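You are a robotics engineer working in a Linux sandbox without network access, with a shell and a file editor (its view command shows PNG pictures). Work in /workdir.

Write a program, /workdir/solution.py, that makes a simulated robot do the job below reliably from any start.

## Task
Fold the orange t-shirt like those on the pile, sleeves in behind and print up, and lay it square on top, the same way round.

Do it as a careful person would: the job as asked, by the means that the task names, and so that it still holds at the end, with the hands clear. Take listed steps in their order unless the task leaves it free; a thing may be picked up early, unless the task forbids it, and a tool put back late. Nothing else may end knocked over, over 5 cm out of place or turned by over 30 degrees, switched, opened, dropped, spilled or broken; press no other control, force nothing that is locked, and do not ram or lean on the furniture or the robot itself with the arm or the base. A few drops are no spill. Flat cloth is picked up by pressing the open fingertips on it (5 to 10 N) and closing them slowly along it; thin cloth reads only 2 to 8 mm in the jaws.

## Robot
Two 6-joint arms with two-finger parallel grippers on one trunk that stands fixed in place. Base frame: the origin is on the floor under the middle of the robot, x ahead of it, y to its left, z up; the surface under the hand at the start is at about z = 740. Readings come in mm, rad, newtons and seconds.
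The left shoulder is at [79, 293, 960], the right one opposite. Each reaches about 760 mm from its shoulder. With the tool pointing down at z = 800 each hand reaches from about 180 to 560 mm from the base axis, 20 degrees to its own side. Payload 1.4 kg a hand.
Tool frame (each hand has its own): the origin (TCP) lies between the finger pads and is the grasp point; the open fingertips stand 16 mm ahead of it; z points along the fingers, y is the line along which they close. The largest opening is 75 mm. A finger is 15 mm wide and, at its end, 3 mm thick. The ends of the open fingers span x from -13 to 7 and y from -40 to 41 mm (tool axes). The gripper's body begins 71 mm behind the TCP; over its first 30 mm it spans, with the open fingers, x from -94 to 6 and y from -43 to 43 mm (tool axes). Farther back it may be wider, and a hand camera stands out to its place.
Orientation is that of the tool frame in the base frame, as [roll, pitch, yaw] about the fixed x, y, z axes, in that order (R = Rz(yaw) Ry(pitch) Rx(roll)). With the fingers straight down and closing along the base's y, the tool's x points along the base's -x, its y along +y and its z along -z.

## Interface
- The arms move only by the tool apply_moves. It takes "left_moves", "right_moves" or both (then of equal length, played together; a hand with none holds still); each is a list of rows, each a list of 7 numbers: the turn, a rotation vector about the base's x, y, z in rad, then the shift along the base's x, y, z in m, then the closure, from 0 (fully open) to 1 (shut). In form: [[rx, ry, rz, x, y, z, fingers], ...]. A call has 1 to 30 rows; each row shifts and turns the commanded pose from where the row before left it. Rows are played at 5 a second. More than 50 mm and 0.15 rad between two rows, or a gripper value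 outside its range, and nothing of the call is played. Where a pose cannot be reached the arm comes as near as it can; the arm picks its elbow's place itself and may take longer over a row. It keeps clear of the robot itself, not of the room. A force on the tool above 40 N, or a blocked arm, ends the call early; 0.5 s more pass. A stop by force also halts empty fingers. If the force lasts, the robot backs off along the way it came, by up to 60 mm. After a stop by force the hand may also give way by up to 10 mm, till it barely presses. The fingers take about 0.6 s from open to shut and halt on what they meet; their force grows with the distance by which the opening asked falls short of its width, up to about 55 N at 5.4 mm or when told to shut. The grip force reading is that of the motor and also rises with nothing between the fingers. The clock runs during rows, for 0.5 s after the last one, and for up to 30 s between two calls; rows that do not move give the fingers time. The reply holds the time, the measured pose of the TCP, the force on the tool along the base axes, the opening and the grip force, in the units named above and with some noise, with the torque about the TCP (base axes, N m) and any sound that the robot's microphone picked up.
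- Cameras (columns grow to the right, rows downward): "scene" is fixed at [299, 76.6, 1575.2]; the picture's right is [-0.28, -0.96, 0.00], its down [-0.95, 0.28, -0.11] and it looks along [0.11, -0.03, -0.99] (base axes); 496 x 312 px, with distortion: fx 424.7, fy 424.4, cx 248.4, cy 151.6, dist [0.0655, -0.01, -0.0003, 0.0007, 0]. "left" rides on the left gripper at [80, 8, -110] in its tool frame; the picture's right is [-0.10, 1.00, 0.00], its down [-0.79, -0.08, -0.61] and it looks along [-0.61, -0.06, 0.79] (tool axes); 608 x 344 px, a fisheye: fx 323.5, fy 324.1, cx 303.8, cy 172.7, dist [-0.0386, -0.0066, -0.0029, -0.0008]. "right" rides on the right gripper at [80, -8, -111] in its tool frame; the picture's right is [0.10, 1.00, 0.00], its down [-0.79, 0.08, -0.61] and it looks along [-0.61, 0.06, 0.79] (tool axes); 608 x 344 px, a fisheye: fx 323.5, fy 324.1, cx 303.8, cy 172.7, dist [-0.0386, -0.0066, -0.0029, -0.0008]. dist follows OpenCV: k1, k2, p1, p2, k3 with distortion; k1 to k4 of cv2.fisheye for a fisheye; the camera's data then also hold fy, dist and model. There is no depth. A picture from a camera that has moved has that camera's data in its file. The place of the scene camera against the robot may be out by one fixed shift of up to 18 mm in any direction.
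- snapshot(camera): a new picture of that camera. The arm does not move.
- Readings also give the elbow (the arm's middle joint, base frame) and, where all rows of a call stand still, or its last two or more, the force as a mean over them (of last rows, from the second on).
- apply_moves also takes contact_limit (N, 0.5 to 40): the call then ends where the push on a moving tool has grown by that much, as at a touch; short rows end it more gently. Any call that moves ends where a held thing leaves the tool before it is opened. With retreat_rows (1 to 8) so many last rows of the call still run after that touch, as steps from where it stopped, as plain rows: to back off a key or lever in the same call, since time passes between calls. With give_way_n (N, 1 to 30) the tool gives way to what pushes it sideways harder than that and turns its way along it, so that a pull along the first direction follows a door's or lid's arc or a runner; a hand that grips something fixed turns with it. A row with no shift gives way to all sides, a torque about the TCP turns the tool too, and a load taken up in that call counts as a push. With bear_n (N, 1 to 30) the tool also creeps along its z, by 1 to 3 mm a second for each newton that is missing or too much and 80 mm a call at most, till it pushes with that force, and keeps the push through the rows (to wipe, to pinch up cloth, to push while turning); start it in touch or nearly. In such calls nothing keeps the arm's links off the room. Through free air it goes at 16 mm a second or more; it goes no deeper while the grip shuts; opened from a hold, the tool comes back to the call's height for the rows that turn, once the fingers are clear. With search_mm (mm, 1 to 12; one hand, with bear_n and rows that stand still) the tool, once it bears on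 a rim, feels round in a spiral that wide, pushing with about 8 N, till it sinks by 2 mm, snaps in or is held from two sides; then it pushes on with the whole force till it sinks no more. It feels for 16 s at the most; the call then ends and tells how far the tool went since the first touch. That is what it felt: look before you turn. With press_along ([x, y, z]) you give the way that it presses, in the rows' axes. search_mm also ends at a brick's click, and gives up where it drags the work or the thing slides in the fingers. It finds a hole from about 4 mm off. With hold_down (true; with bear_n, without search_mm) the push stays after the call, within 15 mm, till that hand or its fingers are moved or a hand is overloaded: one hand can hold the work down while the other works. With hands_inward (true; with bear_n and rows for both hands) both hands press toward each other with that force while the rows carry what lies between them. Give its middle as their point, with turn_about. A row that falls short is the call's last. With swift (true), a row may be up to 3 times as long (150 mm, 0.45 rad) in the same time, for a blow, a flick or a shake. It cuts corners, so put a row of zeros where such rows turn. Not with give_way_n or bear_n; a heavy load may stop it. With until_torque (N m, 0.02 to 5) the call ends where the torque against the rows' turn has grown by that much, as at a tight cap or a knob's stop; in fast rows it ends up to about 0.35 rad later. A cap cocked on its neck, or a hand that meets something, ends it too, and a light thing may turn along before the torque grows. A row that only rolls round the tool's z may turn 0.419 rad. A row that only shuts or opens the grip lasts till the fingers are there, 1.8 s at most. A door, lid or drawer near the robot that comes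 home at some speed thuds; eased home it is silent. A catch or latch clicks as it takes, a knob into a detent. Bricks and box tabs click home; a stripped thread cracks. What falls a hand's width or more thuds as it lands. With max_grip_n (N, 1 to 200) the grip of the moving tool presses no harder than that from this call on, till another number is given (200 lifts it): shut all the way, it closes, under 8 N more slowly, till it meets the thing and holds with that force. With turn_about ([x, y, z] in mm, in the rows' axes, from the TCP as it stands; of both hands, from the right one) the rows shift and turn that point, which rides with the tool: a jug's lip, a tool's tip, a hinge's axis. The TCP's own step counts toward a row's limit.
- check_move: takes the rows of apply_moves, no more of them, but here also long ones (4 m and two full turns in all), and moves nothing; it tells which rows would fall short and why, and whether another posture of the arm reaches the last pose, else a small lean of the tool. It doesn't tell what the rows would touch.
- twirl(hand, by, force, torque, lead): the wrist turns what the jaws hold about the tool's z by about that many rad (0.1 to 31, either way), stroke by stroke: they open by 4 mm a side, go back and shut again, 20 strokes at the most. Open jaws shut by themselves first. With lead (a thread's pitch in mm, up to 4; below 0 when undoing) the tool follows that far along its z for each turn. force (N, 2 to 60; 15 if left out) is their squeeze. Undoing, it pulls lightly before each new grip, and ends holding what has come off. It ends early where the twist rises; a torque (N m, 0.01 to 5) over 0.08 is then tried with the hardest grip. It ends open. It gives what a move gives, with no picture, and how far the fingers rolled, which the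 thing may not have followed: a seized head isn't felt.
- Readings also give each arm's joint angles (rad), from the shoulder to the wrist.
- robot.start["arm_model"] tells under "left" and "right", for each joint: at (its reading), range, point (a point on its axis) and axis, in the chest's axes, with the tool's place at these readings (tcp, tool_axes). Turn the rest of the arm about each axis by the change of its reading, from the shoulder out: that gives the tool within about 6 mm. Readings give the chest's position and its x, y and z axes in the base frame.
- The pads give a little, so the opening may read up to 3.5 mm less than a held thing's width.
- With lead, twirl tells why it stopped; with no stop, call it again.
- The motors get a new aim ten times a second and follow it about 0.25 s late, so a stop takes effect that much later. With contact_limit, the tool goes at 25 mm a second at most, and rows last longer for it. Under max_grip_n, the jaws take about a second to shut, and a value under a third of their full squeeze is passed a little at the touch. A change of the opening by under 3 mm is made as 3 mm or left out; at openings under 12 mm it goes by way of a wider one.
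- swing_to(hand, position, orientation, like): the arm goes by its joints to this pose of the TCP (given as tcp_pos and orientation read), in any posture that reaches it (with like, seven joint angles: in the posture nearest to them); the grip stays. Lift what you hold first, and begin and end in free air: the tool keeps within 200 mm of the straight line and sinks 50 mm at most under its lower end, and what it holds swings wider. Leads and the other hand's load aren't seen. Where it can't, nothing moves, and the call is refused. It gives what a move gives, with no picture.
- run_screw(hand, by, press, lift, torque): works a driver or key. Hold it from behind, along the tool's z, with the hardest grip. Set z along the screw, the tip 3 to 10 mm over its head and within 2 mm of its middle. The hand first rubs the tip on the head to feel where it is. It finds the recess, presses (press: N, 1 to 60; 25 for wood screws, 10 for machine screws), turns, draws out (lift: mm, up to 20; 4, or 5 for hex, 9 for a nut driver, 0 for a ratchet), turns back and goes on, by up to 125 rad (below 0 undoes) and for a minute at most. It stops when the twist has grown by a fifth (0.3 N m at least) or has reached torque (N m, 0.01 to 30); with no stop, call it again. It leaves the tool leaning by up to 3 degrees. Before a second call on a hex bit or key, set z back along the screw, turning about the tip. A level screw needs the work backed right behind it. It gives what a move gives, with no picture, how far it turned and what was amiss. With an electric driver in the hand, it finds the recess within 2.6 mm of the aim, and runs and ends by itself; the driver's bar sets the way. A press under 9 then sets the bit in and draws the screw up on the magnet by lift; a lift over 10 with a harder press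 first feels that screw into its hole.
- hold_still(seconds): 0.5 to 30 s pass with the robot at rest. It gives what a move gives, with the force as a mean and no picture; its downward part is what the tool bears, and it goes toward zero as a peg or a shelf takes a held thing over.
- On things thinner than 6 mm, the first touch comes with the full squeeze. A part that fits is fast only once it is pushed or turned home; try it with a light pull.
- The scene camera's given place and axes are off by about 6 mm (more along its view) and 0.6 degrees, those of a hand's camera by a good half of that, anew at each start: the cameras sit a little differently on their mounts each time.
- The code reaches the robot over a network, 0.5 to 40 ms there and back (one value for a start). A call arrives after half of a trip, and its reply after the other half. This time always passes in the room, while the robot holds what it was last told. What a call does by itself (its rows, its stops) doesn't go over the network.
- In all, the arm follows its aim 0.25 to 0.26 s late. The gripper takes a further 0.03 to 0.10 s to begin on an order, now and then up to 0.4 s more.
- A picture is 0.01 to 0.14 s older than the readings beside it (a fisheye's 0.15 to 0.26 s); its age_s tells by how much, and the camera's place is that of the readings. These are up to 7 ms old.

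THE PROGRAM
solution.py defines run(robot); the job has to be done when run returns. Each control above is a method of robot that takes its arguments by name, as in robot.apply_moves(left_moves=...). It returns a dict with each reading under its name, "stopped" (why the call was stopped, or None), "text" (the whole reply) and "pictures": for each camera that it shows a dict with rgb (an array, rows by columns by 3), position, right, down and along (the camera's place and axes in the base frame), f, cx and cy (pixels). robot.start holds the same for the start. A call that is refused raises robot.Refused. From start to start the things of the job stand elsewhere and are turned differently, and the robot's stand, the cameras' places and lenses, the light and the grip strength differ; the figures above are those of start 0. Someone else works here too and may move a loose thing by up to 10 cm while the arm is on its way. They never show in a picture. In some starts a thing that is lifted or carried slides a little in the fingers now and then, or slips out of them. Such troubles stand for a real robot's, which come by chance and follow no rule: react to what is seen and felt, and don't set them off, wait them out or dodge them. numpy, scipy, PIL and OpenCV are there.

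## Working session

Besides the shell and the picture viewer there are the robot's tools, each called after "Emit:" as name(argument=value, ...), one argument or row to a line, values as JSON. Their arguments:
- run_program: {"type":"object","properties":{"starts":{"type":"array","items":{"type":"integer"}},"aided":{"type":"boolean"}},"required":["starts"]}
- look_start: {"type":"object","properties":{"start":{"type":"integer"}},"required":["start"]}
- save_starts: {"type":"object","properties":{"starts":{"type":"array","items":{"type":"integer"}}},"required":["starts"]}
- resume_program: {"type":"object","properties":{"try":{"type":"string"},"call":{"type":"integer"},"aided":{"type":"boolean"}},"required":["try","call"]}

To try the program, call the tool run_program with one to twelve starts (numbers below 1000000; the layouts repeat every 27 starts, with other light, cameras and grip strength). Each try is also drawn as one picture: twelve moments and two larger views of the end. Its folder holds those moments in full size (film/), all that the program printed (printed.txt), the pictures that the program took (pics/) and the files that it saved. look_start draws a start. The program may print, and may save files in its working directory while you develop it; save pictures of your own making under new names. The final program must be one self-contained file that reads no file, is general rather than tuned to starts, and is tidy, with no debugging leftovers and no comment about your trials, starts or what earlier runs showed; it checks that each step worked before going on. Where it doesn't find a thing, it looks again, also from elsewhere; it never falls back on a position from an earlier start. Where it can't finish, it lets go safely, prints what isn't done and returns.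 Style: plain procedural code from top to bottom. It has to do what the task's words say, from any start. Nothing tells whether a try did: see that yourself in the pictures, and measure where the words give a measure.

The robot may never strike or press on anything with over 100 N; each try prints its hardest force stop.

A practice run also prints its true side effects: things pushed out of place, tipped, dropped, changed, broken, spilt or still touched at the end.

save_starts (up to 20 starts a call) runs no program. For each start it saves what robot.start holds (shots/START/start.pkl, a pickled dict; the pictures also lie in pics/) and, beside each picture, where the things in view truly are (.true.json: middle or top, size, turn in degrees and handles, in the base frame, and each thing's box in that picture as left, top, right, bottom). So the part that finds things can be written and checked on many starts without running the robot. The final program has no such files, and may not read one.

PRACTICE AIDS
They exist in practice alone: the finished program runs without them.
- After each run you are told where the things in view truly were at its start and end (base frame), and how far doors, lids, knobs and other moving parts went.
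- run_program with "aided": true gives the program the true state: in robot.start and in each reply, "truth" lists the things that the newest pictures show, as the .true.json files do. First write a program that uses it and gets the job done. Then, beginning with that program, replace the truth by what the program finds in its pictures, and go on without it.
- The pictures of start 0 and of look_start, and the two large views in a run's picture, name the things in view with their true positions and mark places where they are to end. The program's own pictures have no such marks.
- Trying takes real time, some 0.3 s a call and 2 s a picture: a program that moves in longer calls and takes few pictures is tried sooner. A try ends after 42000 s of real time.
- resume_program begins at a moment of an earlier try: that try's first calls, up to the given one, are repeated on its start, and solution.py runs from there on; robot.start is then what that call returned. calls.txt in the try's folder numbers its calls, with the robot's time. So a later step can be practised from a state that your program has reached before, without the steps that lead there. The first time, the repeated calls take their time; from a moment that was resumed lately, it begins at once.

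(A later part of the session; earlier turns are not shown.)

View /workdir/runs/058_start724/film.png

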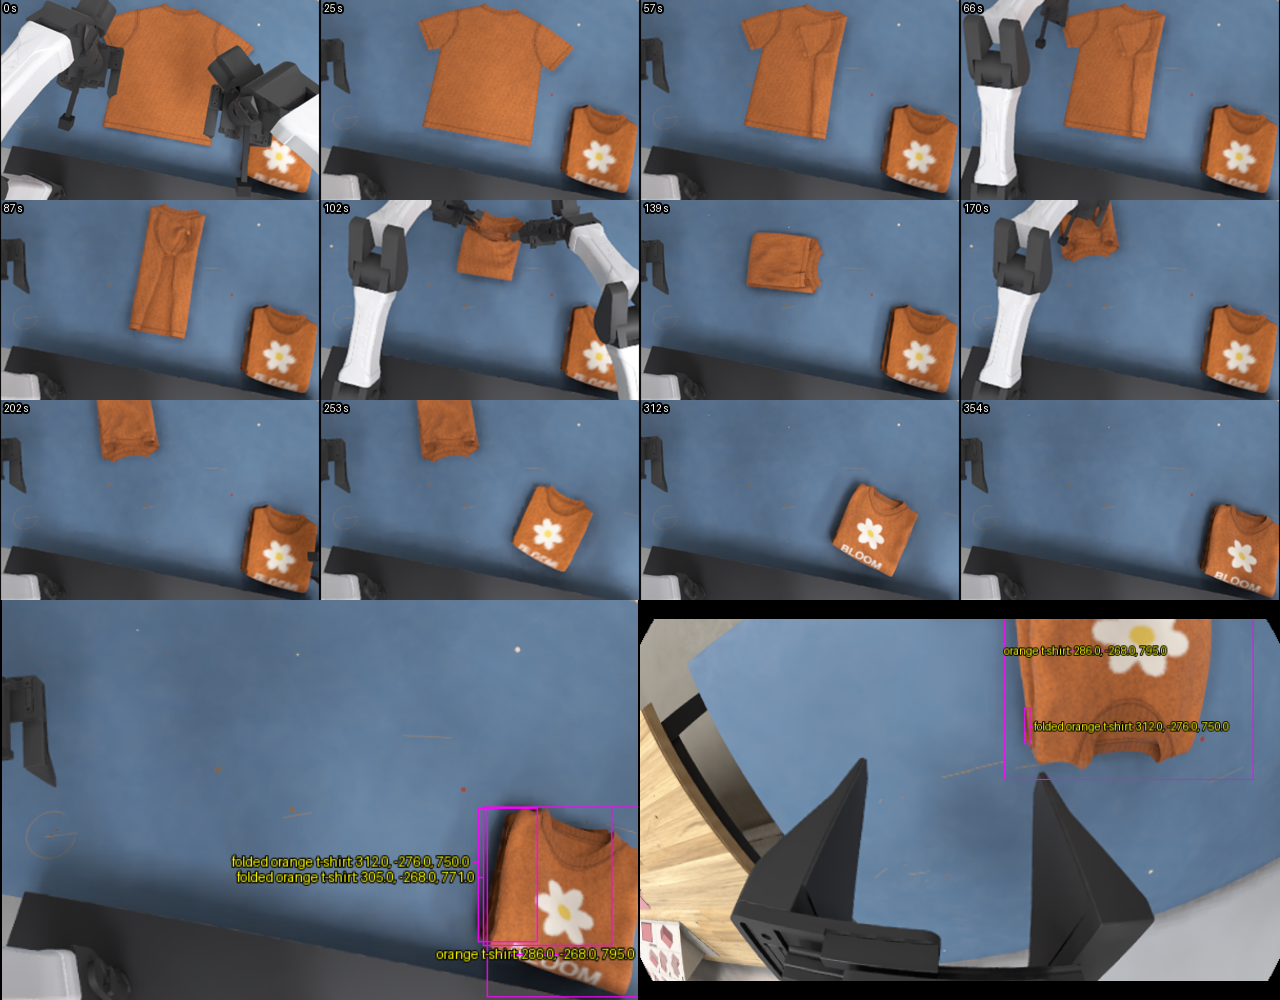

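View /workdir/runs/058_start702/film.png

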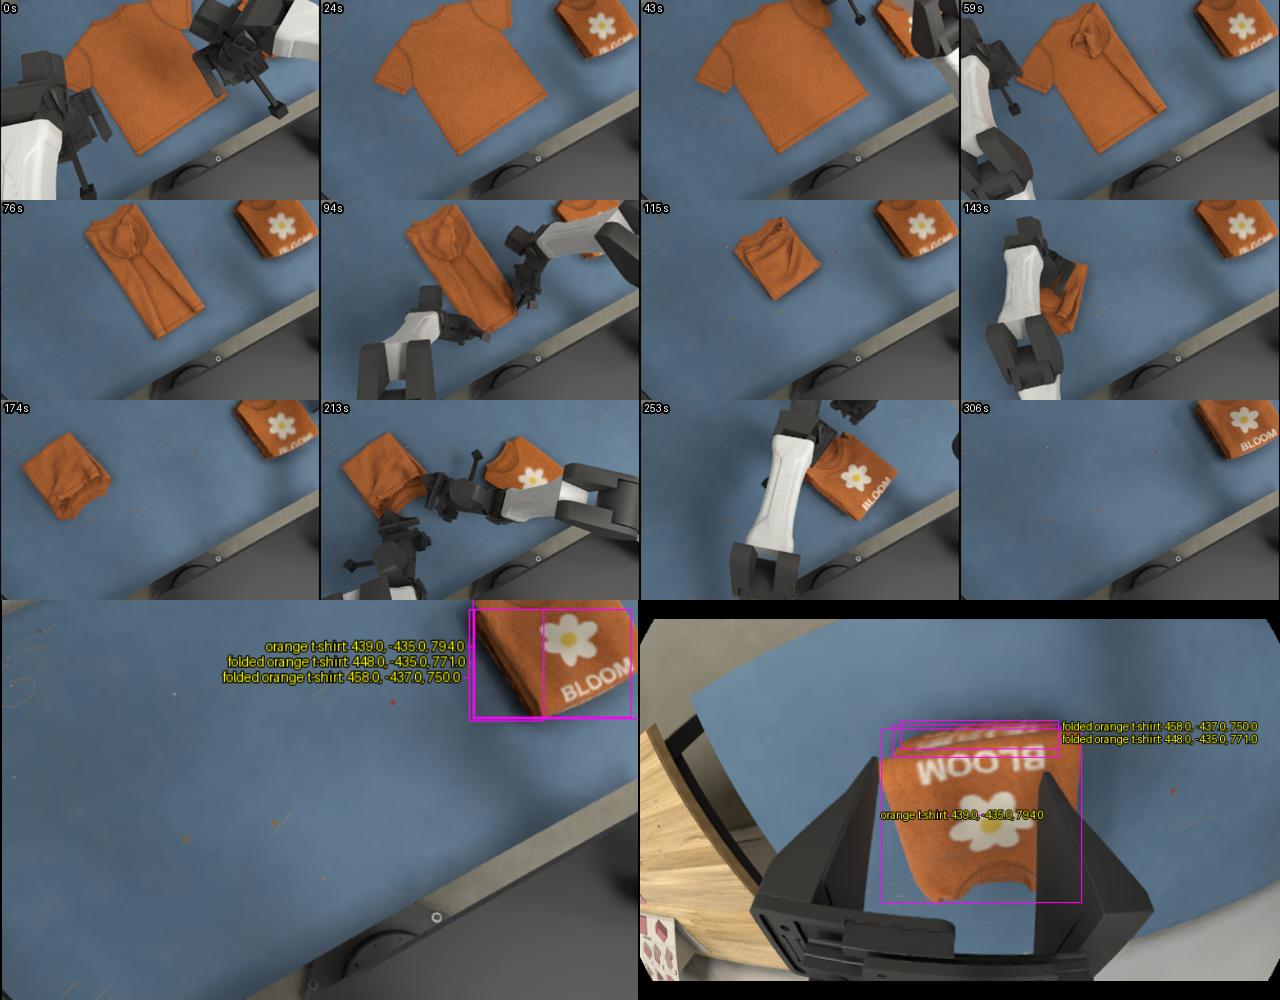

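Emit:
run_program(
  starts=[716,718,721,722,725,726,728,707,708,710],
)

```text
start 716: the program ran to its end; ended at 343 s after 265 calls; force stops 0; side effects: none; picture: runs/059_start716/film.png
truly, at the start (base frame, mm): orange t-shirt middle [477.0, 59.0, 742.0], its own corners (two of the hem, then the upper outer ends) [[273.0, -141.0, 742.0], [223.0, 188.0, 742.0], [552.0, 326.0, 743.0], [629.0, -173.0, 743.0]], the middle of its top edge [678.0, 90.0, 742.0], 100% lying open; folded orange t-shirt middle [509.0, -385.0, 771.0], turned -59.0 degrees; folded orange t-shirt middle [515.0, -380.0, 750.0], turned -62.0 degrees
truly, at the end (base frame, mm): orange t-shirt middle [498.0, -395.0, 794.0], its own corners (two of the hem, then the upper outer ends) [[540.0, -295.0, 787.0], [609.0, -407.0, 787.0], [494.0, -350.0, 787.0], [516.0, -411.0, 791.0]], the middle of its top edge [595.0, -334.0, 783.0], 30% lying open; folded orange t-shirt middle [509.0, -387.0, 771.0], turned -61.0 degrees; folded orange t-shirt middle [517.0, -384.0, 750.0], turned -63.0 degrees
The shirt lies folded on the pile.

start 718: the program ran to its end; ended at 364 s after 268 calls; force stops 1, the hardest at 40 N; side effects: none; picture: runs/059_start718/film.png
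truly, at the start (base frame, mm): orange t-shirt middle [455.0, -103.0, 742.0], its own corners (two of the hem, then the upper outer ends) [[219.0, -264.0, 742.0], [228.0, 69.0, 742.0], [577.0, 146.0, 743.0], [563.0, -358.0, 743.0]], the middle of its top edge [658.0, -108.0, 742.0], 100% lying open; folded orange t-shirt middle [421.0, -566.0, 771.0], turned -67.0 degrees; folded orange t-shirt middle [429.0, -559.0, 750.0], turned -69.0 degrees
truly, at the end (base frame, mm): orange t-shirt middle [418.0, -555.0, 795.0], its own corners (two of the hem, then the upper outer ends) [[473.0, -467.0, 787.0], [529.0, -594.0, 787.0], [413.0, -512.0, 787.0], [426.0, -593.0, 791.0]], the middle of its top edge [507.0, -522.0, 786.0], 26% lying open; folded orange t-shirt middle [432.0, -544.0, 771.0], turned -68.0 degrees; folded orange t-shirt middle [442.0, -540.0, 750.0], turned -69.0 degrees
The shirt lies folded on the pile.

start 721: the program ran to its end; ended at 302 s after 231 calls; force stops 0; side effects: none; picture: runs/059_start721/film.png
truly, at the start (base frame, mm): orange t-shirt middle [480.0, 63.0, 742.0], its own corners (two of the hem, then the upper outer ends) [[233.0, -80.0, 742.0], [266.0, 251.0, 742.0], [619.0, 302.0, 743.0], [569.0, -200.0, 743.0]], the middle of its top edge [682.0, 43.0, 742.0], 100% lying open; folded orange t-shirt middle [463.0, -353.0, 771.0], turned -99.0 degrees; folded orange t-shirt middle [472.0, -356.0, 750.0], turned -102.0 degrees
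truly, at the end (base frame, mm): orange t-shirt middle [445.0, -352.0, 795.0], its own corners (two of the hem, then the upper outer ends) [[553.0, -296.0, 789.0], [530.0, -435.0, 787.0], [443.0, -334.0, 786.0], [440.0, -368.0, 791.0]], the middle of its top edge [548.0, -362.0, 790.0], 27% lying open; folded orange t-shirt middle [452.0, -352.0, 771.0], turned -99.0 degrees; folded orange t-shirt middle [461.0, -360.0, 750.0], turned -101.0 degrees
The shirt lies folded on the pile.

start 722: the program ran to its end; ended at 326 s after 251 calls; force stops 1, the hardest at 40 N; side effects: none; picture: runs/059_start722/film.png
truly, at the start (base frame, mm): orange t-shirt middle [451.0, -31.0, 742.0], its own corners (two of the hem, then the upper outer ends) [[255.0, -238.0, 742.0], [192.0, 89.0, 742.0], [515.0, 238.0, 743.0], [611.0, -257.0, 743.0]], the middle of its top edge [650.0, 7.0, 742.0], 100% lying open; folded orange t-shirt middle [424.0, -462.0, 771.0], turned -114.0 degrees; folded orange t-shirt middle [434.0, -458.0, 750.0], turned -116.0 degrees
truly, at the end (base frame, mm): orange t-shirt middle [403.0, -449.0, 794.0], its own corners (two of the hem, then the upper outer ends) [[517.0, -417.0, 788.0], [454.0, -557.0, 787.0], [436.0, -418.0, 787.0], [384.0, -472.0, 792.0]], the middle of its top edge [500.0, -489.0, 790.0], 28% lying open; folded orange t-shirt middle [416.0, -458.0, 771.0], turned -115.0 degrees; folded orange t-shirt middle [423.0, -457.0, 750.0], turned -116.0 degrees
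The shirt lies folded on the pile.

start 725: the program ran to its end; ended at 423 s after 319 calls; force stops 0; side effects: none; picture: runs/059_start725/film.png
truly, at the start (base frame, mm): orange t-shirt middle [506.0, -62.0, 742.0], its own corners (two of the hem, then the upper outer ends) [[246.0, -180.0, 742.0], [312.0, 146.0, 742.0], [668.0, 163.0, 743.0], [569.0, -332.0, 743.0]], the middle of its top edge [705.0, -102.0, 742.0], 100% lying open
truly, at the end (base frame, mm): orange t-shirt middle [511.0, -567.0, 794.0], its own corners (two of the hem, then the upper outer ends) [[595.0, -478.0, 789.0], [626.0, -614.0, 787.0], [529.0, -544.0, 787.0], [514.0, -595.0, 793.0]], the middle of its top edge [612.0, -538.0, 789.0], 28% lying open; folded orange t-shirt middle [536.0, -564.0, 771.0], turned -73.0 degrees; folded orange t-shirt middle [541.0, -551.0, 750.0], turned -75.0 degrees
The shirt lies folded on the pile.

start 726: the program ran to its end; ended at 312 s after 237 calls; force stops 0; side effects: none; picture: runs/059_start726/film.png
truly, at the start (base frame, mm): orange t-shirt middle [520.0, -32.0, 742.0], its own corners (two of the hem, then the upper outer ends) [[335.0, -249.0, 742.0], [255.0, 74.0, 742.0], [571.0, 240.0, 743.0], [692.0, -250.0, 743.0]], the middle of its top edge [717.0, 16.0, 742.0], 100% lying open; folded orange t-shirt middle [492.0, -534.0, 771.0], turned -106.0 degrees; folded orange t-shirt middle [501.0, -533.0, 750.0], turned -109.0 degrees
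truly, at the end (base frame, mm): orange t-shirt middle [466.0, -525.0, 795.0], its own corners (two of the hem, then the upper outer ends) [[568.0, -491.0, 787.0], [516.0, -608.0, 786.0], [514.0, -493.0, 795.0], [459.0, -563.0, 791.0]], the middle of its top edge [575.0, -558.0, 783.0], 28% lying open; folded orange t-shirt middle [482.0, -532.0, 771.0], turned -106.0 degrees; folded orange t-shirt middle [491.0, -537.0, 750.0], turned -107.0 degrees
The shirt lies folded on the pile.

start 728: the program ran to its end; ended at 347 s after 258 calls; force stops 0; side effects: none; picture: runs/059_start728/film.png
truly, at the start (base frame, mm): orange t-shirt middle [478.0, 73.0, 742.0], its own corners (two of the hem, then the upper outer ends) [[247.0, -94.0, 742.0], [246.0, 239.0, 742.0], [592.0, 326.0, 743.0], [594.0, -179.0, 743.0]], the middle of its top edge [681.0, 74.0, 742.0], 100% lying open; folded orange t-shirt middle [447.0, -450.0, 771.0], turned -92.0 degrees; folded orange t-shirt middle [457.0, -449.0, 750.0], turned -94.0 degrees
truly, at the end (base frame, mm): orange t-shirt middle [425.0, -453.0, 796.0], its own corners (two of the hem, then the upper outer ends) [[522.0, -376.0, 788.0], [519.0, -514.0, 787.0], [410.0, -440.0, 787.0], [411.0, -465.0, 797.0]], the middle of its top edge [533.0, -456.0, 784.0], 27% lying open; folded orange t-shirt middle [435.0, -454.0, 771.0], turned -94.0 degrees; folded orange t-shirt middle [444.0, -456.0, 750.0], turned -94.0 degrees
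The shirt lies folded on the pile.

start 707: the program ran to its end; ended at 346 s after 270 calls; force stops 0; side effects: none; picture: runs/059_start707/film.png
truly, at the start (base frame, mm): orange t-shirt middle [528.0, -52.0, 742.0], its own corners (two of the hem, then the upper outer ends) [[305.0, -229.0, 742.0], [289.0, 104.0, 742.0], [631.0, 206.0, 743.0], [655.0, -298.0, 743.0]], the middle of its top edge [731.0, -42.0, 742.0], 100% lying open
truly, at the end (base frame, mm): orange t-shirt middle [404.0, -559.0, 796.0], its own corners (two of the hem, then the upper outer ends) [[473.0, -475.0, 788.0], [506.0, -614.0, 786.0], [409.0, -531.0, 786.0], [400.0, -592.0, 790.0]], the middle of its top edge [514.0, -535.0, 785.0], 26% lying open; folded orange t-shirt middle [412.0, -559.0, 771.0], turned -74.0 degrees; folded orange t-shirt middle [423.0, -548.0, 750.0], turned -76.0 degrees
The shirt lies folded on the pile.

start 708: the program ran to its end; ended at 339 s after 262 calls; force stops 0; side effects: none; picture: runs/059_start708/film.png
truly, at the start (base frame, mm): orange t-shirt middle [473.0, 43.0, 742.0], its own corners (two of the hem, then the upper outer ends) [[268.0, -156.0, 742.0], [220.0, 174.0, 742.0], [550.0, 310.0, 743.0], [624.0, -190.0, 743.0]], the middle of its top edge [674.0, 73.0, 742.0], 100% lying open; folded orange t-shirt middle [395.0, -462.0, 771.0], turned -58.0 degrees; folded orange t-shirt middle [401.0, -457.0, 750.0], turned -61.0 degrees
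truly, at the end (base frame, mm): orange t-shirt middle [423.0, -447.0, 794.0], its own corners (two of the hem, then the upper outer ends) [[484.0, -353.0, 788.0], [534.0, -475.0, 787.0], [424.0, -413.0, 787.0], [450.0, -462.0, 791.0]], the middle of its top edge [521.0, -400.0, 788.0], 28% lying open; folded orange t-shirt middle [419.0, -455.0, 771.0], turned -60.0 degrees; folded orange t-shirt middle [424.0, -450.0, 750.0], turned -62.0 degrees
The shirt lies folded on the pile.

start 710: the program ran to its end; ended at 318 s after 240 calls; force stops 0; side effects: none; picture: runs/059_start710/film.png
truly, at the start (base frame, mm): orange t-shirt middle [449.0, 44.0, 742.0], its own corners (two of the hem, then the upper outer ends) [[194.0, -84.0, 742.0], [246.0, 245.0, 742.0], [602.0, 275.0, 743.0], [523.0, -223.0, 743.0]], the middle of its top edge [649.0, 12.0, 742.0], 100% lying open; folded orange t-shirt middle [354.0, -437.0, 771.0], turned -69.0 degrees; folded orange t-shirt middle [362.0, -428.0, 750.0], turned -72.0 degrees
truly, at the end (base frame, mm): orange t-shirt middle [368.0, -436.0, 794.0], its own corners (two of the hem, then the upper outer ends) [[441.0, -356.0, 789.0], [483.0, -467.0, 788.0], [370.0, -405.0, 787.0], [373.0, -464.0, 790.0]], the middle of its top edge [468.0, -404.0, 787.0], 28% lying open; folded orange t-shirt middle [371.0, -433.0, 771.0], turned -73.0 degrees; folded orange t-shirt middle [378.0, -427.0, 750.0], turned -73.0 degrees
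The shirt lies folded on the pile.
```

```bash
cd /workdir/dev; cat t_end.py; for s in 716 718 721 722 725 726 728 707 708 710; do echo "== $s"; cat ../runs/059_start$s/printed.txt; ls ../runs/059_start$s | tr '\n' ' '; echo; done; md5sum ../solution.py; grep -n -i "stop" ../runs/059_start718/calls.txt ../runs/059_start722/calls.txt | cut -c1-300 | head
```

```text
import glob,cv2,numpy as np,re,sys
run=sys.argv[1]; T=[]
for st in sys.argv[2:]:
    D=f'/workdir/runs/{run}_start{st}'
    P=sorted(glob.glob(D+'/pics/*_scene.png')); i=cv2.imread(P[-1]); i=cv2.resize(i,(445,280))
    j=cv2.imread(sorted(glob.glob(D+'/pics/*_right.png'))[-1])[:280,120:475]
    t=np.hstack([i,j])[:,:800]; t=cv2.resize(t,(600,210),interpolation=cv2.INTER_AREA); cv2.putText(t,st,(3,15),0,.6,(0,255,255),2); T.append(t)
T+=[T[0]*0]*(-len(T)%3)
cv2.imwrite('/workdir/tmp/m.png',np.vstack([np.hstack(T[k:k+3]) for k in range(0,len(T),3)]))
== 716
The shirt lies folded on the pile.
calls.txt film film.png pics printed.txt solution.py 
== 718
The shirt lies folded on the pile.
calls.txt film film.png pics printed.txt solution.py 
== 721
The shirt lies folded on the pile.
calls.txt film film.png pics printed.txt solution.py 
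== 722
The shirt lies folded on the pile.
calls.txt film film.png pics printed.txt solution.py 
== 725
The shirt lies folded on the pile.
calls.txt film film.png pics printed.txt solution.py 
== 726
The shirt lies folded on the pile.
calls.txt film film.png pics printed.txt solution.py 
== 728
The shirt lies folded on the pile.
calls.txt film film.png pics printed.txt solution.py 
== 707
The shirt lies folded on the pile.
calls.txt film film.png pics printed.txt solution.py 
== 708
The shirt lies folded on the pile.
calls.txt film film.png pics printed.txt solution.py 
== 710
The shirt lies folded on the pile.
calls.txt film film.png pics printed.txt solution.py 
d5a36361348fa0da271200707ee6ddc0  ../solution.py
```

```bash
cd /workdir; sed -n 420,800p solution.py
```

```text
    for gate in np.repeat(gates, 2):
        pairs, all_gaps = [], []
        for view in views:
            points, normals, trust = edge_points(view, frame, levels)
            gaps, anchors, facing = nearest_sides(points, normals, outline)
            weight = trust * (gaps < gate) / np.hypot(1, 4 * gaps / gate)
            pairs.append((view, edge_heights(view, levels), anchors, facing, weight))
            all_gaps.append(gaps[trust > 0])

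        def misfit(x):
            errors = dict(state['error'], **dict(zip(calibrate, np.split(x, cuts)[1:])))
            terms = [5 * errors[name] / SPREAD[name] for name in calibrate] + [.02 * (x[:3] - frame)]
            for view, z, anchors, facing, weight in pairs:
                points = within(x[:3], on_level(camera_pose(view, errors), view['edge'], z))
                terms.append(weight * ((points - anchors) * facing).sum(1))
            return np.concatenate(terms)

        x = least_squares(misfit, np.concatenate([frame] + [state['error'][name] for name in calibrate]), max_nfev=4).x
        frame = x[:3]
        state['error'].update(zip(calibrate, np.split(x, cuts)[1:]))
    gaps = np.concatenate(all_gaps)
    return frame, (gaps < 6).sum() / max((gaps < 40).sum(), 40)


def measure(views, frame, length, width, levels):
    """The frame, length and width of the folded cloth, from a rough guess of them."""
    for gates in ((50, 35), (25,)):
        frame = fit_outline(views, box(length, width), frame, levels, gates=gates)[0]
        middles = (length, 0), (length / 2, width / 2), (0, 0), (length / 2, -width / 2)
        far, left, near, right = (edge_offset(views, place(frame, *middle), frame[2] + 90 * k, levels, 70) or 0
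                                  for k, middle in enumerate(middles))
        frame = np.r_[place(frame, -near, (left - right) / 2)[:2], frame[2]]
        length, width = length + far + near, width + left + right
    return frame, length, width


def find_print(view, near, reach=150, yaw=None, shown=.9):
    """The frame of the folded shirt that lies print up near a point, or None.

    At least the share shown of its flower's rim must be seen against the cloth. The cloth around the flower tells
    an unknown yaw roughly; its six petals, of which two point straight across, refine it."""
    corner, cell = near[:2] - 400, 2.5
    image, cloth, table = colours(top_view(view, corner, (320, 320), cell, near[2]))
    if not cloth.any():
        return None
    light = ndimage.binary_fill_holes(~cloth & ~table & (image[..., 1] > 1.25 * np.median(image[cloth][:, 1])))
    patches, shapes = ndimage.label(light)[0], []
    for number in np.unique(patches[ndimage.distance_transform_edt(light) * cell > 15]):
        patch = patches == number
        rim = ndimage.binary_dilation(patch, iterations=2) & ~patch
        if 2500 * shown < patch.sum() * cell ** 2 < 9000 and cloth[rim].mean() > shown:
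            shapes.append(corner + cell * np.argwhere(patch))
    distances = [np.linalg.norm(shape.mean(0) - near[:2]) for shape in shapes]
    if min(distances, default=np.inf) > reach:
        return None
    petals = shapes[np.argmin(distances)]
    flower = petals.mean(0)
    if yaw is None:
        spots = np.mgrid[4 - FLOWER:LENGTH - FLOWER:8, 6 - WIDTH / 2:WIDTH / 2:8].reshape(2, -1) / cell
        votes, centre = cloth.astype(float) - table, (flower - corner)[:, None] / cell
        yaw = max((ndimage.map_coordinates(votes, centre + turn(UP, guess)[:2, :2] @ spots, order=0).sum(), guess)
                  for guess in range(-60, 61, 3))[1]
    spokes = within(np.r_[flower, yaw + 90], petals) @ [1, 1j]
    yaw += np.angle(abs(spokes) @ np.exp(6j * np.angle(spokes)), deg=True) / 6
    return np.r_[flower - FLOWER * heading(yaw)[:2], yaw]


def look_at(hand, target, yaw, distance=400.):
    """Look down at a point with a hand's camera, from as near the given yaw as the arm allows."""
    toward, tried = bearing(target - arm_base(hand)), []
    for swerve, tilt in ((swerve, tilt) for swerve in range(0, 130, 12) for tilt in range(0, 55, 3)):
        axes = lean(tool(free_yaw(hand, target, yaw + SIDE[hand] * swerve)), tilt, toward)
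        tip = target + axes @ (np.array([-83, 0, 126.]) - distance * np.array([-.51, 0, .86]))
        tried.append((max(shortfall(hand, tip, axes), 240 - tip[0]), len(tried), tip, axes))
        if tried[-1][0] < 0:
            break
    go({hand: (*min(tried)[2:], 75)}, step=44)
    rest()
    return look(hand)


def look_over(frame, along):
    """Views of a place on the shirt, by the nearer hand's camera and, with the hand away, by the scene camera."""
    target = place(frame, along, 0)
    hand = 'left' if target[1] > -40 else 'right'
    view = look_at(hand, target, frame[2] - 90 * SIDE[hand])
    park([hand])
    return [view, look('scene')]


def check_unmoved(before):
    """Make sure that the cloth lies where an earlier picture of the scene camera shows it."""
    (_, cloth, table), (_, cloth_now, table_now) = colours(before['rgb']), colours(look('scene')['rgb'])
    if min(ndimage.binary_erosion(change).sum() for change in (cloth & table_now, table & cloth_now)) > 40:
        raise Trouble('the cloth has been moved')


# ---------------------------------------------------------------- handling cloth

def pressing(force):
    return dict(bear_n=force, press_along=[0, 0, -1])


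def touch_down(hands, force):
    """Lower the fingertips till they bear on what lies under them."""
    for _ in range(3):
        heights = {hand: pose(hand)[0][2] for hand in hands}
        go(dict.fromkeys(hands, (None, None, None)), rows=5, **pressing(force))
        if all(heights[hand] - pose(hand)[0][2] < 3 for hand in hands):
            return


def holds(hand):
    return state['opening'][hand] < 1 and state['reading'][hand + '_opening'] > .8


def sighted(hand, point, edges, levels):
    """A point moved onto the cloth's edges, given by their outward bearings, as the hand's camera now sees them."""
    view = look(hand)
    for gate in 35, 15:
        for edge in edges:
            point = point + heading(edge) * (edge_offset([view], point, edge, levels, gate=gate) or 0)
    return point


def scoop(grasps, levels, inset, scene, opening=45.):
    """Take cloth by an edge or a corner, given as hand: (point, the edges' outward bearings, tool axes).

    The inner finger pins the cloth while the outer one slides in from the bare table and stands the edge up.
    Gives the points on the edge as they were last seen, and where the fingertips closed."""
    points = {hand: point for hand, (point, _, _) in grasps.items()}
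    hands, outward, tools = list(grasps), {}, {}
    for hand, (point, edges, axes) in grasps.items():
        outward[hand] = heading(bearing(axes[:, 1])) * np.sign(axes[:, 1] @ heading(np.mean(edges)))
        along_edge = np.cross(UP, outward[hand])
        along_edge *= np.sign(along_edge @ (point - arm_base(hand)))
        for tip in (point - outward[hand] * inset, point + outward[hand] * (opening / 2 - inset) + UP * 20):
            axes = reaching(hand, tip, axes, bearing(along_edge))[1]
        tools[hand] = axes

    def above(height):
        return {hand: (points[hand] + outward[hand] * (opening / 2 - inset) + UP * height, tools[hand], opening)
                for hand in hands}

    thickness = (levels[1] - levels[0]) / 2
    go({hand: (*reaching(hand, tip, axes), opening) for hand, (tip, axes, _) in above(85 + thickness).items()}, step=44)
    for repeat in range(3):
        go(above(50 + thickness))
        go(above(34 + thickness))
        if not repeat:
            check_unmoved(scene)
        points.update({hand: sighted(hand, points[hand], grasps[hand][1], levels) for hand in hands})
        go(above(12))
        touch_down(hands, 6)
        go({hand: (pose(hand)[0] - outward[hand] * (opening / 2 - 1), None, 0) for hand in hands}, rows=5, **pressing(6))
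        hands = [hand for hand in hands if not holds(hand)]
        if not hands:
            tips = {hand: pose(hand)[0] for hand in grasps}
            go({hand: (tip + UP * 26, None, 0) for hand, tip in tips.items()})
            return points, tips
        go({hand: (pose(hand)[0] + UP * 40, None, 20) for hand in hands})
        inset += 4
    raise Trouble('the cloth could not be picked up')


def creep(goals):
    """Push fingertips along the table to their goals, in steps too short for friction to jam them."""
    starts, ordered = {hand: pose(hand)[0] for hand in goals}, dict.fromkeys(goals, 0)
    for _ in range(14):
        steps = {}
        for hand, goal in goals.items():
            tip, forward = pose(hand)[0], heading(bearing(goal - starts[hand]))
            gone, ahead = (tip - starts[hand]) @ forward, (goal - tip) * [1, 1, 0]
            lag = 0 if state['reading']['stopped'] else ordered[hand] - gone
            if lag > 11 or ahead @ forward > 5:
                step = (4 - lag) * forward if lag > 11 else ahead * min(1, min(14, 21 - lag) / np.linalg.norm(ahead))
                ordered[hand] = gone + lag + step @ forward
                steps[hand] = tip + step, None, None
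        if not steps:
            return
        go(steps, step=5, rows=3, **pressing(2))


def lying(hand, corner, away):
    """Tool axes, one finger under the other, that point low into the packet at a corner and reach all the way in.

    They are toed in and canted, so that the two grippers' bodies keep clear of each other."""
    toward, tips = away - 18 * SIDE[hand], [corner + 15 * UP + depth * heading(away) for depth in (0, CLASP_DEPTH)]
    inward = toward - 90 * SIDE[hand]
    options = [within_roll(hand, tips[0], lean(tool(inward, 15, inward), tilt, toward))
               for tilt in (62, 60, 58, 56, 64, 66)]
    return next((axes for axes in options if all(in_reach(hand, tip, axes) for tip in tips)), options[0])


def clasp(grasps, away, scene, opening=57.):
    """Take all layers of the packet at both near corners, given as hand: (corner, its edges' bearings, tool axes).

    The tools lie low, and their lower fingers slide in along the table like spatulas, the last part while they shut.
    Gives the corners as they were last seen, and where the fingertips closed."""
    corners = {hand: corner for hand, (corner, _, _) in grasps.items()}
    lower = {hand: -opening / 2 * axes[:, 1] * np.sign(axes[2, 1]) for hand, (_, _, axes) in grasps.items()}
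    hands, run_up, last_part = list(grasps), 31, 26

    def lower_finger_at(hand, depth, inset, height):
        return corners[hand] + depth * heading(away) - inset * heading(grasps[hand][1][1]) + UP * height - lower[hand]

    def above(height):
        return {hand: (lower_finger_at(hand, -run_up, 21, height), grasps[hand][2], opening) for hand in hands}

    for repeat, depth in enumerate(CLASP_DEPTH + np.array([0, 7, 11])):
        if repeat:      # a layer was missed: draw the fingers right out before opening them wide
            go({hand: (None, None, 14) for hand in hands}, rows=2)
            go({hand: (lower_finger_at(hand, -run_up, 24, 14) + .7 * lower[hand], None, 14) for hand in hands}, step=12)
        else:
            go(above(100), step=44)
        for height in 64, 48:
            go(above(height), step=44)
        if not repeat:
            check_unmoved(scene)
        corners.update({hand: sighted(hand, corners[hand], grasps[hand][1][:1], PACKET) for hand in hands})
        go(above(16), step=12)
        touch_down(hands, 4)
        creep({hand: lower_finger_at(hand, depth - last_part, 24, 0) for hand in hands})
        go({hand: (pose(hand)[0] + lower[hand] * [1, 1, .62] + last_part * heading(away), None, 0) for hand in hands},
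           rows=7, **pressing(2))
        if any(state['reading'][hand + '_opening'] > 14 for hand in hands):
            go({hand: (None, None, 0) for hand in hands}, rows=4)
        hands = [hand for hand in hands if state['reading'][hand + '_opening'] < ALL_LAYERS]
        if not hands:
            break
    if not all(map(holds, SIDE)):
        raise Trouble('the cloth could not be picked up')
    return corners, {hand: pose(hand)[0] for hand in SIDE}


def check_layers():
    """With the packet's end just lifted, make sure that no layer has stayed behind under a lower finger."""
    rest()
    for hand, side in SIDE.items():
        view = look(hand)
        below = side * (view['cx'] - np.nonzero(colours(view['rgb'])[1])[1]) / view['f']
        if ((below > .21) & (below < .4)).sum() > 500:
            raise Trouble('the fingers missed the bottom layer')


def arc(start, end, top, count=12):
    """Points from start to end that climb to the height top and come down gently, so that cloth lies out flat."""
    shares = np.linspace(0, 1, count + 1)[1:]
    span = np.linalg.norm((end - start)[:2])
    points = start + shares[:, None] * (end - start)
    points[:, 2] = np.minimum(top, np.minimum(start[2] + span * shares, end[2] + .6 * span * (1 - shares)))
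    return points


def carry(ways, toward=None, opening=0, rows=1):
    """Take each hand through its list of (tip, axes), leaned as its reach demands; shut fingers must keep their hold."""
    move({hand: [(*reaching(hand, tip, axes, toward), opening) for tip, axes in way] for hand, way in ways.items()},
         step=44, rows=rows)
    if not opening and not all(map(holds, ways)):
        raise Trouble('the cloth slipped out of the fingers')


def lay_down(ways, onward, sweep, toward=None):
    """Carry cloth to the end of its way and open the fingers as they slide on, which strokes the held edge flat."""
    for part in (slice(-2), slice(-2, None)):
        carry({hand: way[part] for hand, way in ways.items()}, toward)
    for steps in ([14 * onward, sweep * onward], [(sweep - 5) * onward + 75 * UP]):
        carry({hand: [(way[-1][0] + step, way[-1][1]) for step in steps] for hand, way in ways.items()}, toward, 28, 2)


def put_back(starts, onward, sweep):
    """After a slip or a miss, lay what the hands still hold back to where they took it, given as hand: (tip, axes)."""
    ways = {hand: [(point, axes) for point in arc(pose(hand)[0], tip, tip[2] + 90)]
            for hand, (tip, axes) in starts.items() if holds(hand)}
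    if ways:
        lay_down(ways, onward, sweep)


def slide(hand, start, end, spin):
    """Press the open fingertips on something flat at one point and slide it to another, turning it on the way."""
    first, last = (point - arm_base(hand) for point in (start, end))
    farther = np.linalg.norm(last) - np.linalg.norm(first)
    roll = (bearing(last) - bearing(first) - spin) * np.clip(.5 + farther / 200, .1, .9)    # least where the arm is long
    yaw = bearing(first) + np.clip(roll, -103, 103)

    def bearing_down(point, share):
        facing = yaw + share * spin
        return reaching(hand, point, tool(facing), facing if heading(facing) @ (point - arm_base(hand)) > 0 else None)

    for height in 70, 6:
        go({hand: (*bearing_down(start + UP * height, 0), 75)}, step=44)
    go({hand: (None, None, None)}, rows=6, **pressing(4))
    shift, lag = (end - start) * [1, 1, 0], np.zeros(3)
    start = pose(hand)[0]
    for shares in np.array_split(np.linspace(0, 1, 10)[1:], [4, 8]):
        level = start * [1, 1, 0] + UP * pose(hand)[0][2]
        way = [(*bearing_down(level + share * shift, share), None) for share in shares]
        move({hand: way}, step=15, **pressing(4))
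        lag += (way[-1][0] - pose(hand)[0]) * [1, 1, 0]
    go({hand: (pose(hand)[0] - lag + UP * 12, None, None)}, rows=2)
    tip, axes = pose(hand)
    move({hand: [(*reaching(hand, tip + UP * 50, axes), None),
                 (*reaching(hand, tip + UP * 110 - 50 * heading(bearing(last)), axes), None)]})


def spread_and_droop(axes):
    """The opening that keeps both fingertips of a leaning tool low, and how far the lower one is below their middle."""
    opening = np.clip(13 / (abs(axes[2, 1]) + 1e-9), 35, 75)
    return opening, opening / 2 * abs(axes[2, 1]) + 10 * abs(axes[2, 0])


def shove(hand, frames, side):
    """Push the pile by one of its sides through a list of frames, with both open fingertips low on its bottom shirt.

    Goes as far as the wrist can follow, and gives the frame reached."""
    travel = np.linalg.norm(np.diff(frames[:, :2], axis=0), axis=1).sum()
    bend = np.radians(frames[-1, 2] - frames[0, 2]) / max(travel, 150)
    along = LENGTH / 2 - 5 - side * np.clip(9000 * bend, -25, 25)
    ways = []
    for face, tilt, heights in (180, 6, (-3, 3)), (0, 40, (-1, 4)):     # first and last aim over the table
        way = []
        for frame in frames:
            toward = frame[2] - 90 * side
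            tip, axes = place(frame, along, side * (WIDTH / 2 + 7), TABLE + 10), tool(toward + face, tilt, toward)
            if not np.allclose(within_roll(hand, tip, axes), axes):
                break
            way.append(reaching(hand, tip, axes))
        ways.append((way, heights))
    way, (level, goal) = max(ways, key=lambda option: len(option[0]))
    if len(way) < 2:
        raise Trouble('the side of the pile is out of reach')
    outward = [side * heading(frame[2] + 90) for frame in frames[:len(way)]]
    stand_off = 32 if in_reach(hand, way[0][0], tool(frames[0, 2] + 90 * side)) else 24
    for height in 120, 30, 8:
        tip, axes = reaching(hand, way[0][0] + stand_off * outward[0] + UP * height, way[0][1])
        go({hand: (tip, axes, spread_and_droop(axes)[0])}, step=44)
    touch_down([hand], 3)

    def lowest():
        tip, axes = pose(hand)
        return tip[2] - spread_and_droop(axes)[1]

    def glide(indices, level, back=0):
        steps = []
        for k in indices:
            (tip, axes), (opening, droop) = way[k], spread_and_droop(way[k][1])
            steps.append((np.r_[(tip + back * outward[k])[:2], floor + level + droop], axes, opening))
        move({hand: steps}, step=15)
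        return lowest() - floor, (pose(hand)[0] - way[indices[-1]][0]) @ outward[indices[-1]]

    floor = lowest()
    if floor > TABLE + 14:
        raise Trouble('the fingers came down on the pile')
    for _ in range(7):      # the soft arm goes on pressing for a while before the fingertips come clear
        if lowest() < floor + 2:
            go({hand: (pose(hand)[0] + 3.5 * UP, None, None)})
    for part in [[0], *np.array_split(np.arange(1, len(way)), len(way) // 2)]:
        height, lag = glide(part, level)
        if height > goal + 4:       # about to ride up the bottom shirt: back off and come down
            height = glide(part[-1:], goal - 1, 20)[0]
            floor += np.clip(height - goal - 2, 0, 3)
        dragging = lag > 15 or state['reading'][hand + '_ft_force'][2] > 3.5
        level = height + 5 if dragging and height < goal + 1 else min(goal, (goal + height) / 2)
    glide([-1], level)
    for height in 6, 120:
        go({hand: (*reaching(hand, way[-1][0] + 28 * outward[-1] + UP * height, way[-1][1]), 75)})
    return frames[len(way) - 1]


# ---------------------------------------------------------------- finding the shirt and the pile

def survey():
    """Find the open shirt and, from its outline in several views, the errors of the arms and cameras."""
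    state['error'] = {name: np.zeros(len(spread)) for name, spread in SPREAD.items()}
    views = [look(hand) for hand in SIDE]
    park()
    views.append(look('scene'))
    shirt = match_outline(views, SHIRT, np.array([260., 0, 0]), FLAT, reach=400, spin=180)
    shirt = fit_outline(views[-1:], SHIRT, shirt, FLAT, ['scene'], (30, 15, 8))[0]
    for along, across, z, yaw in (60, 210, 900, 15), (230, 180, 890, -80), (300, 280, 815, 0), (50, 190, 815, 75):
        goals = {}
```

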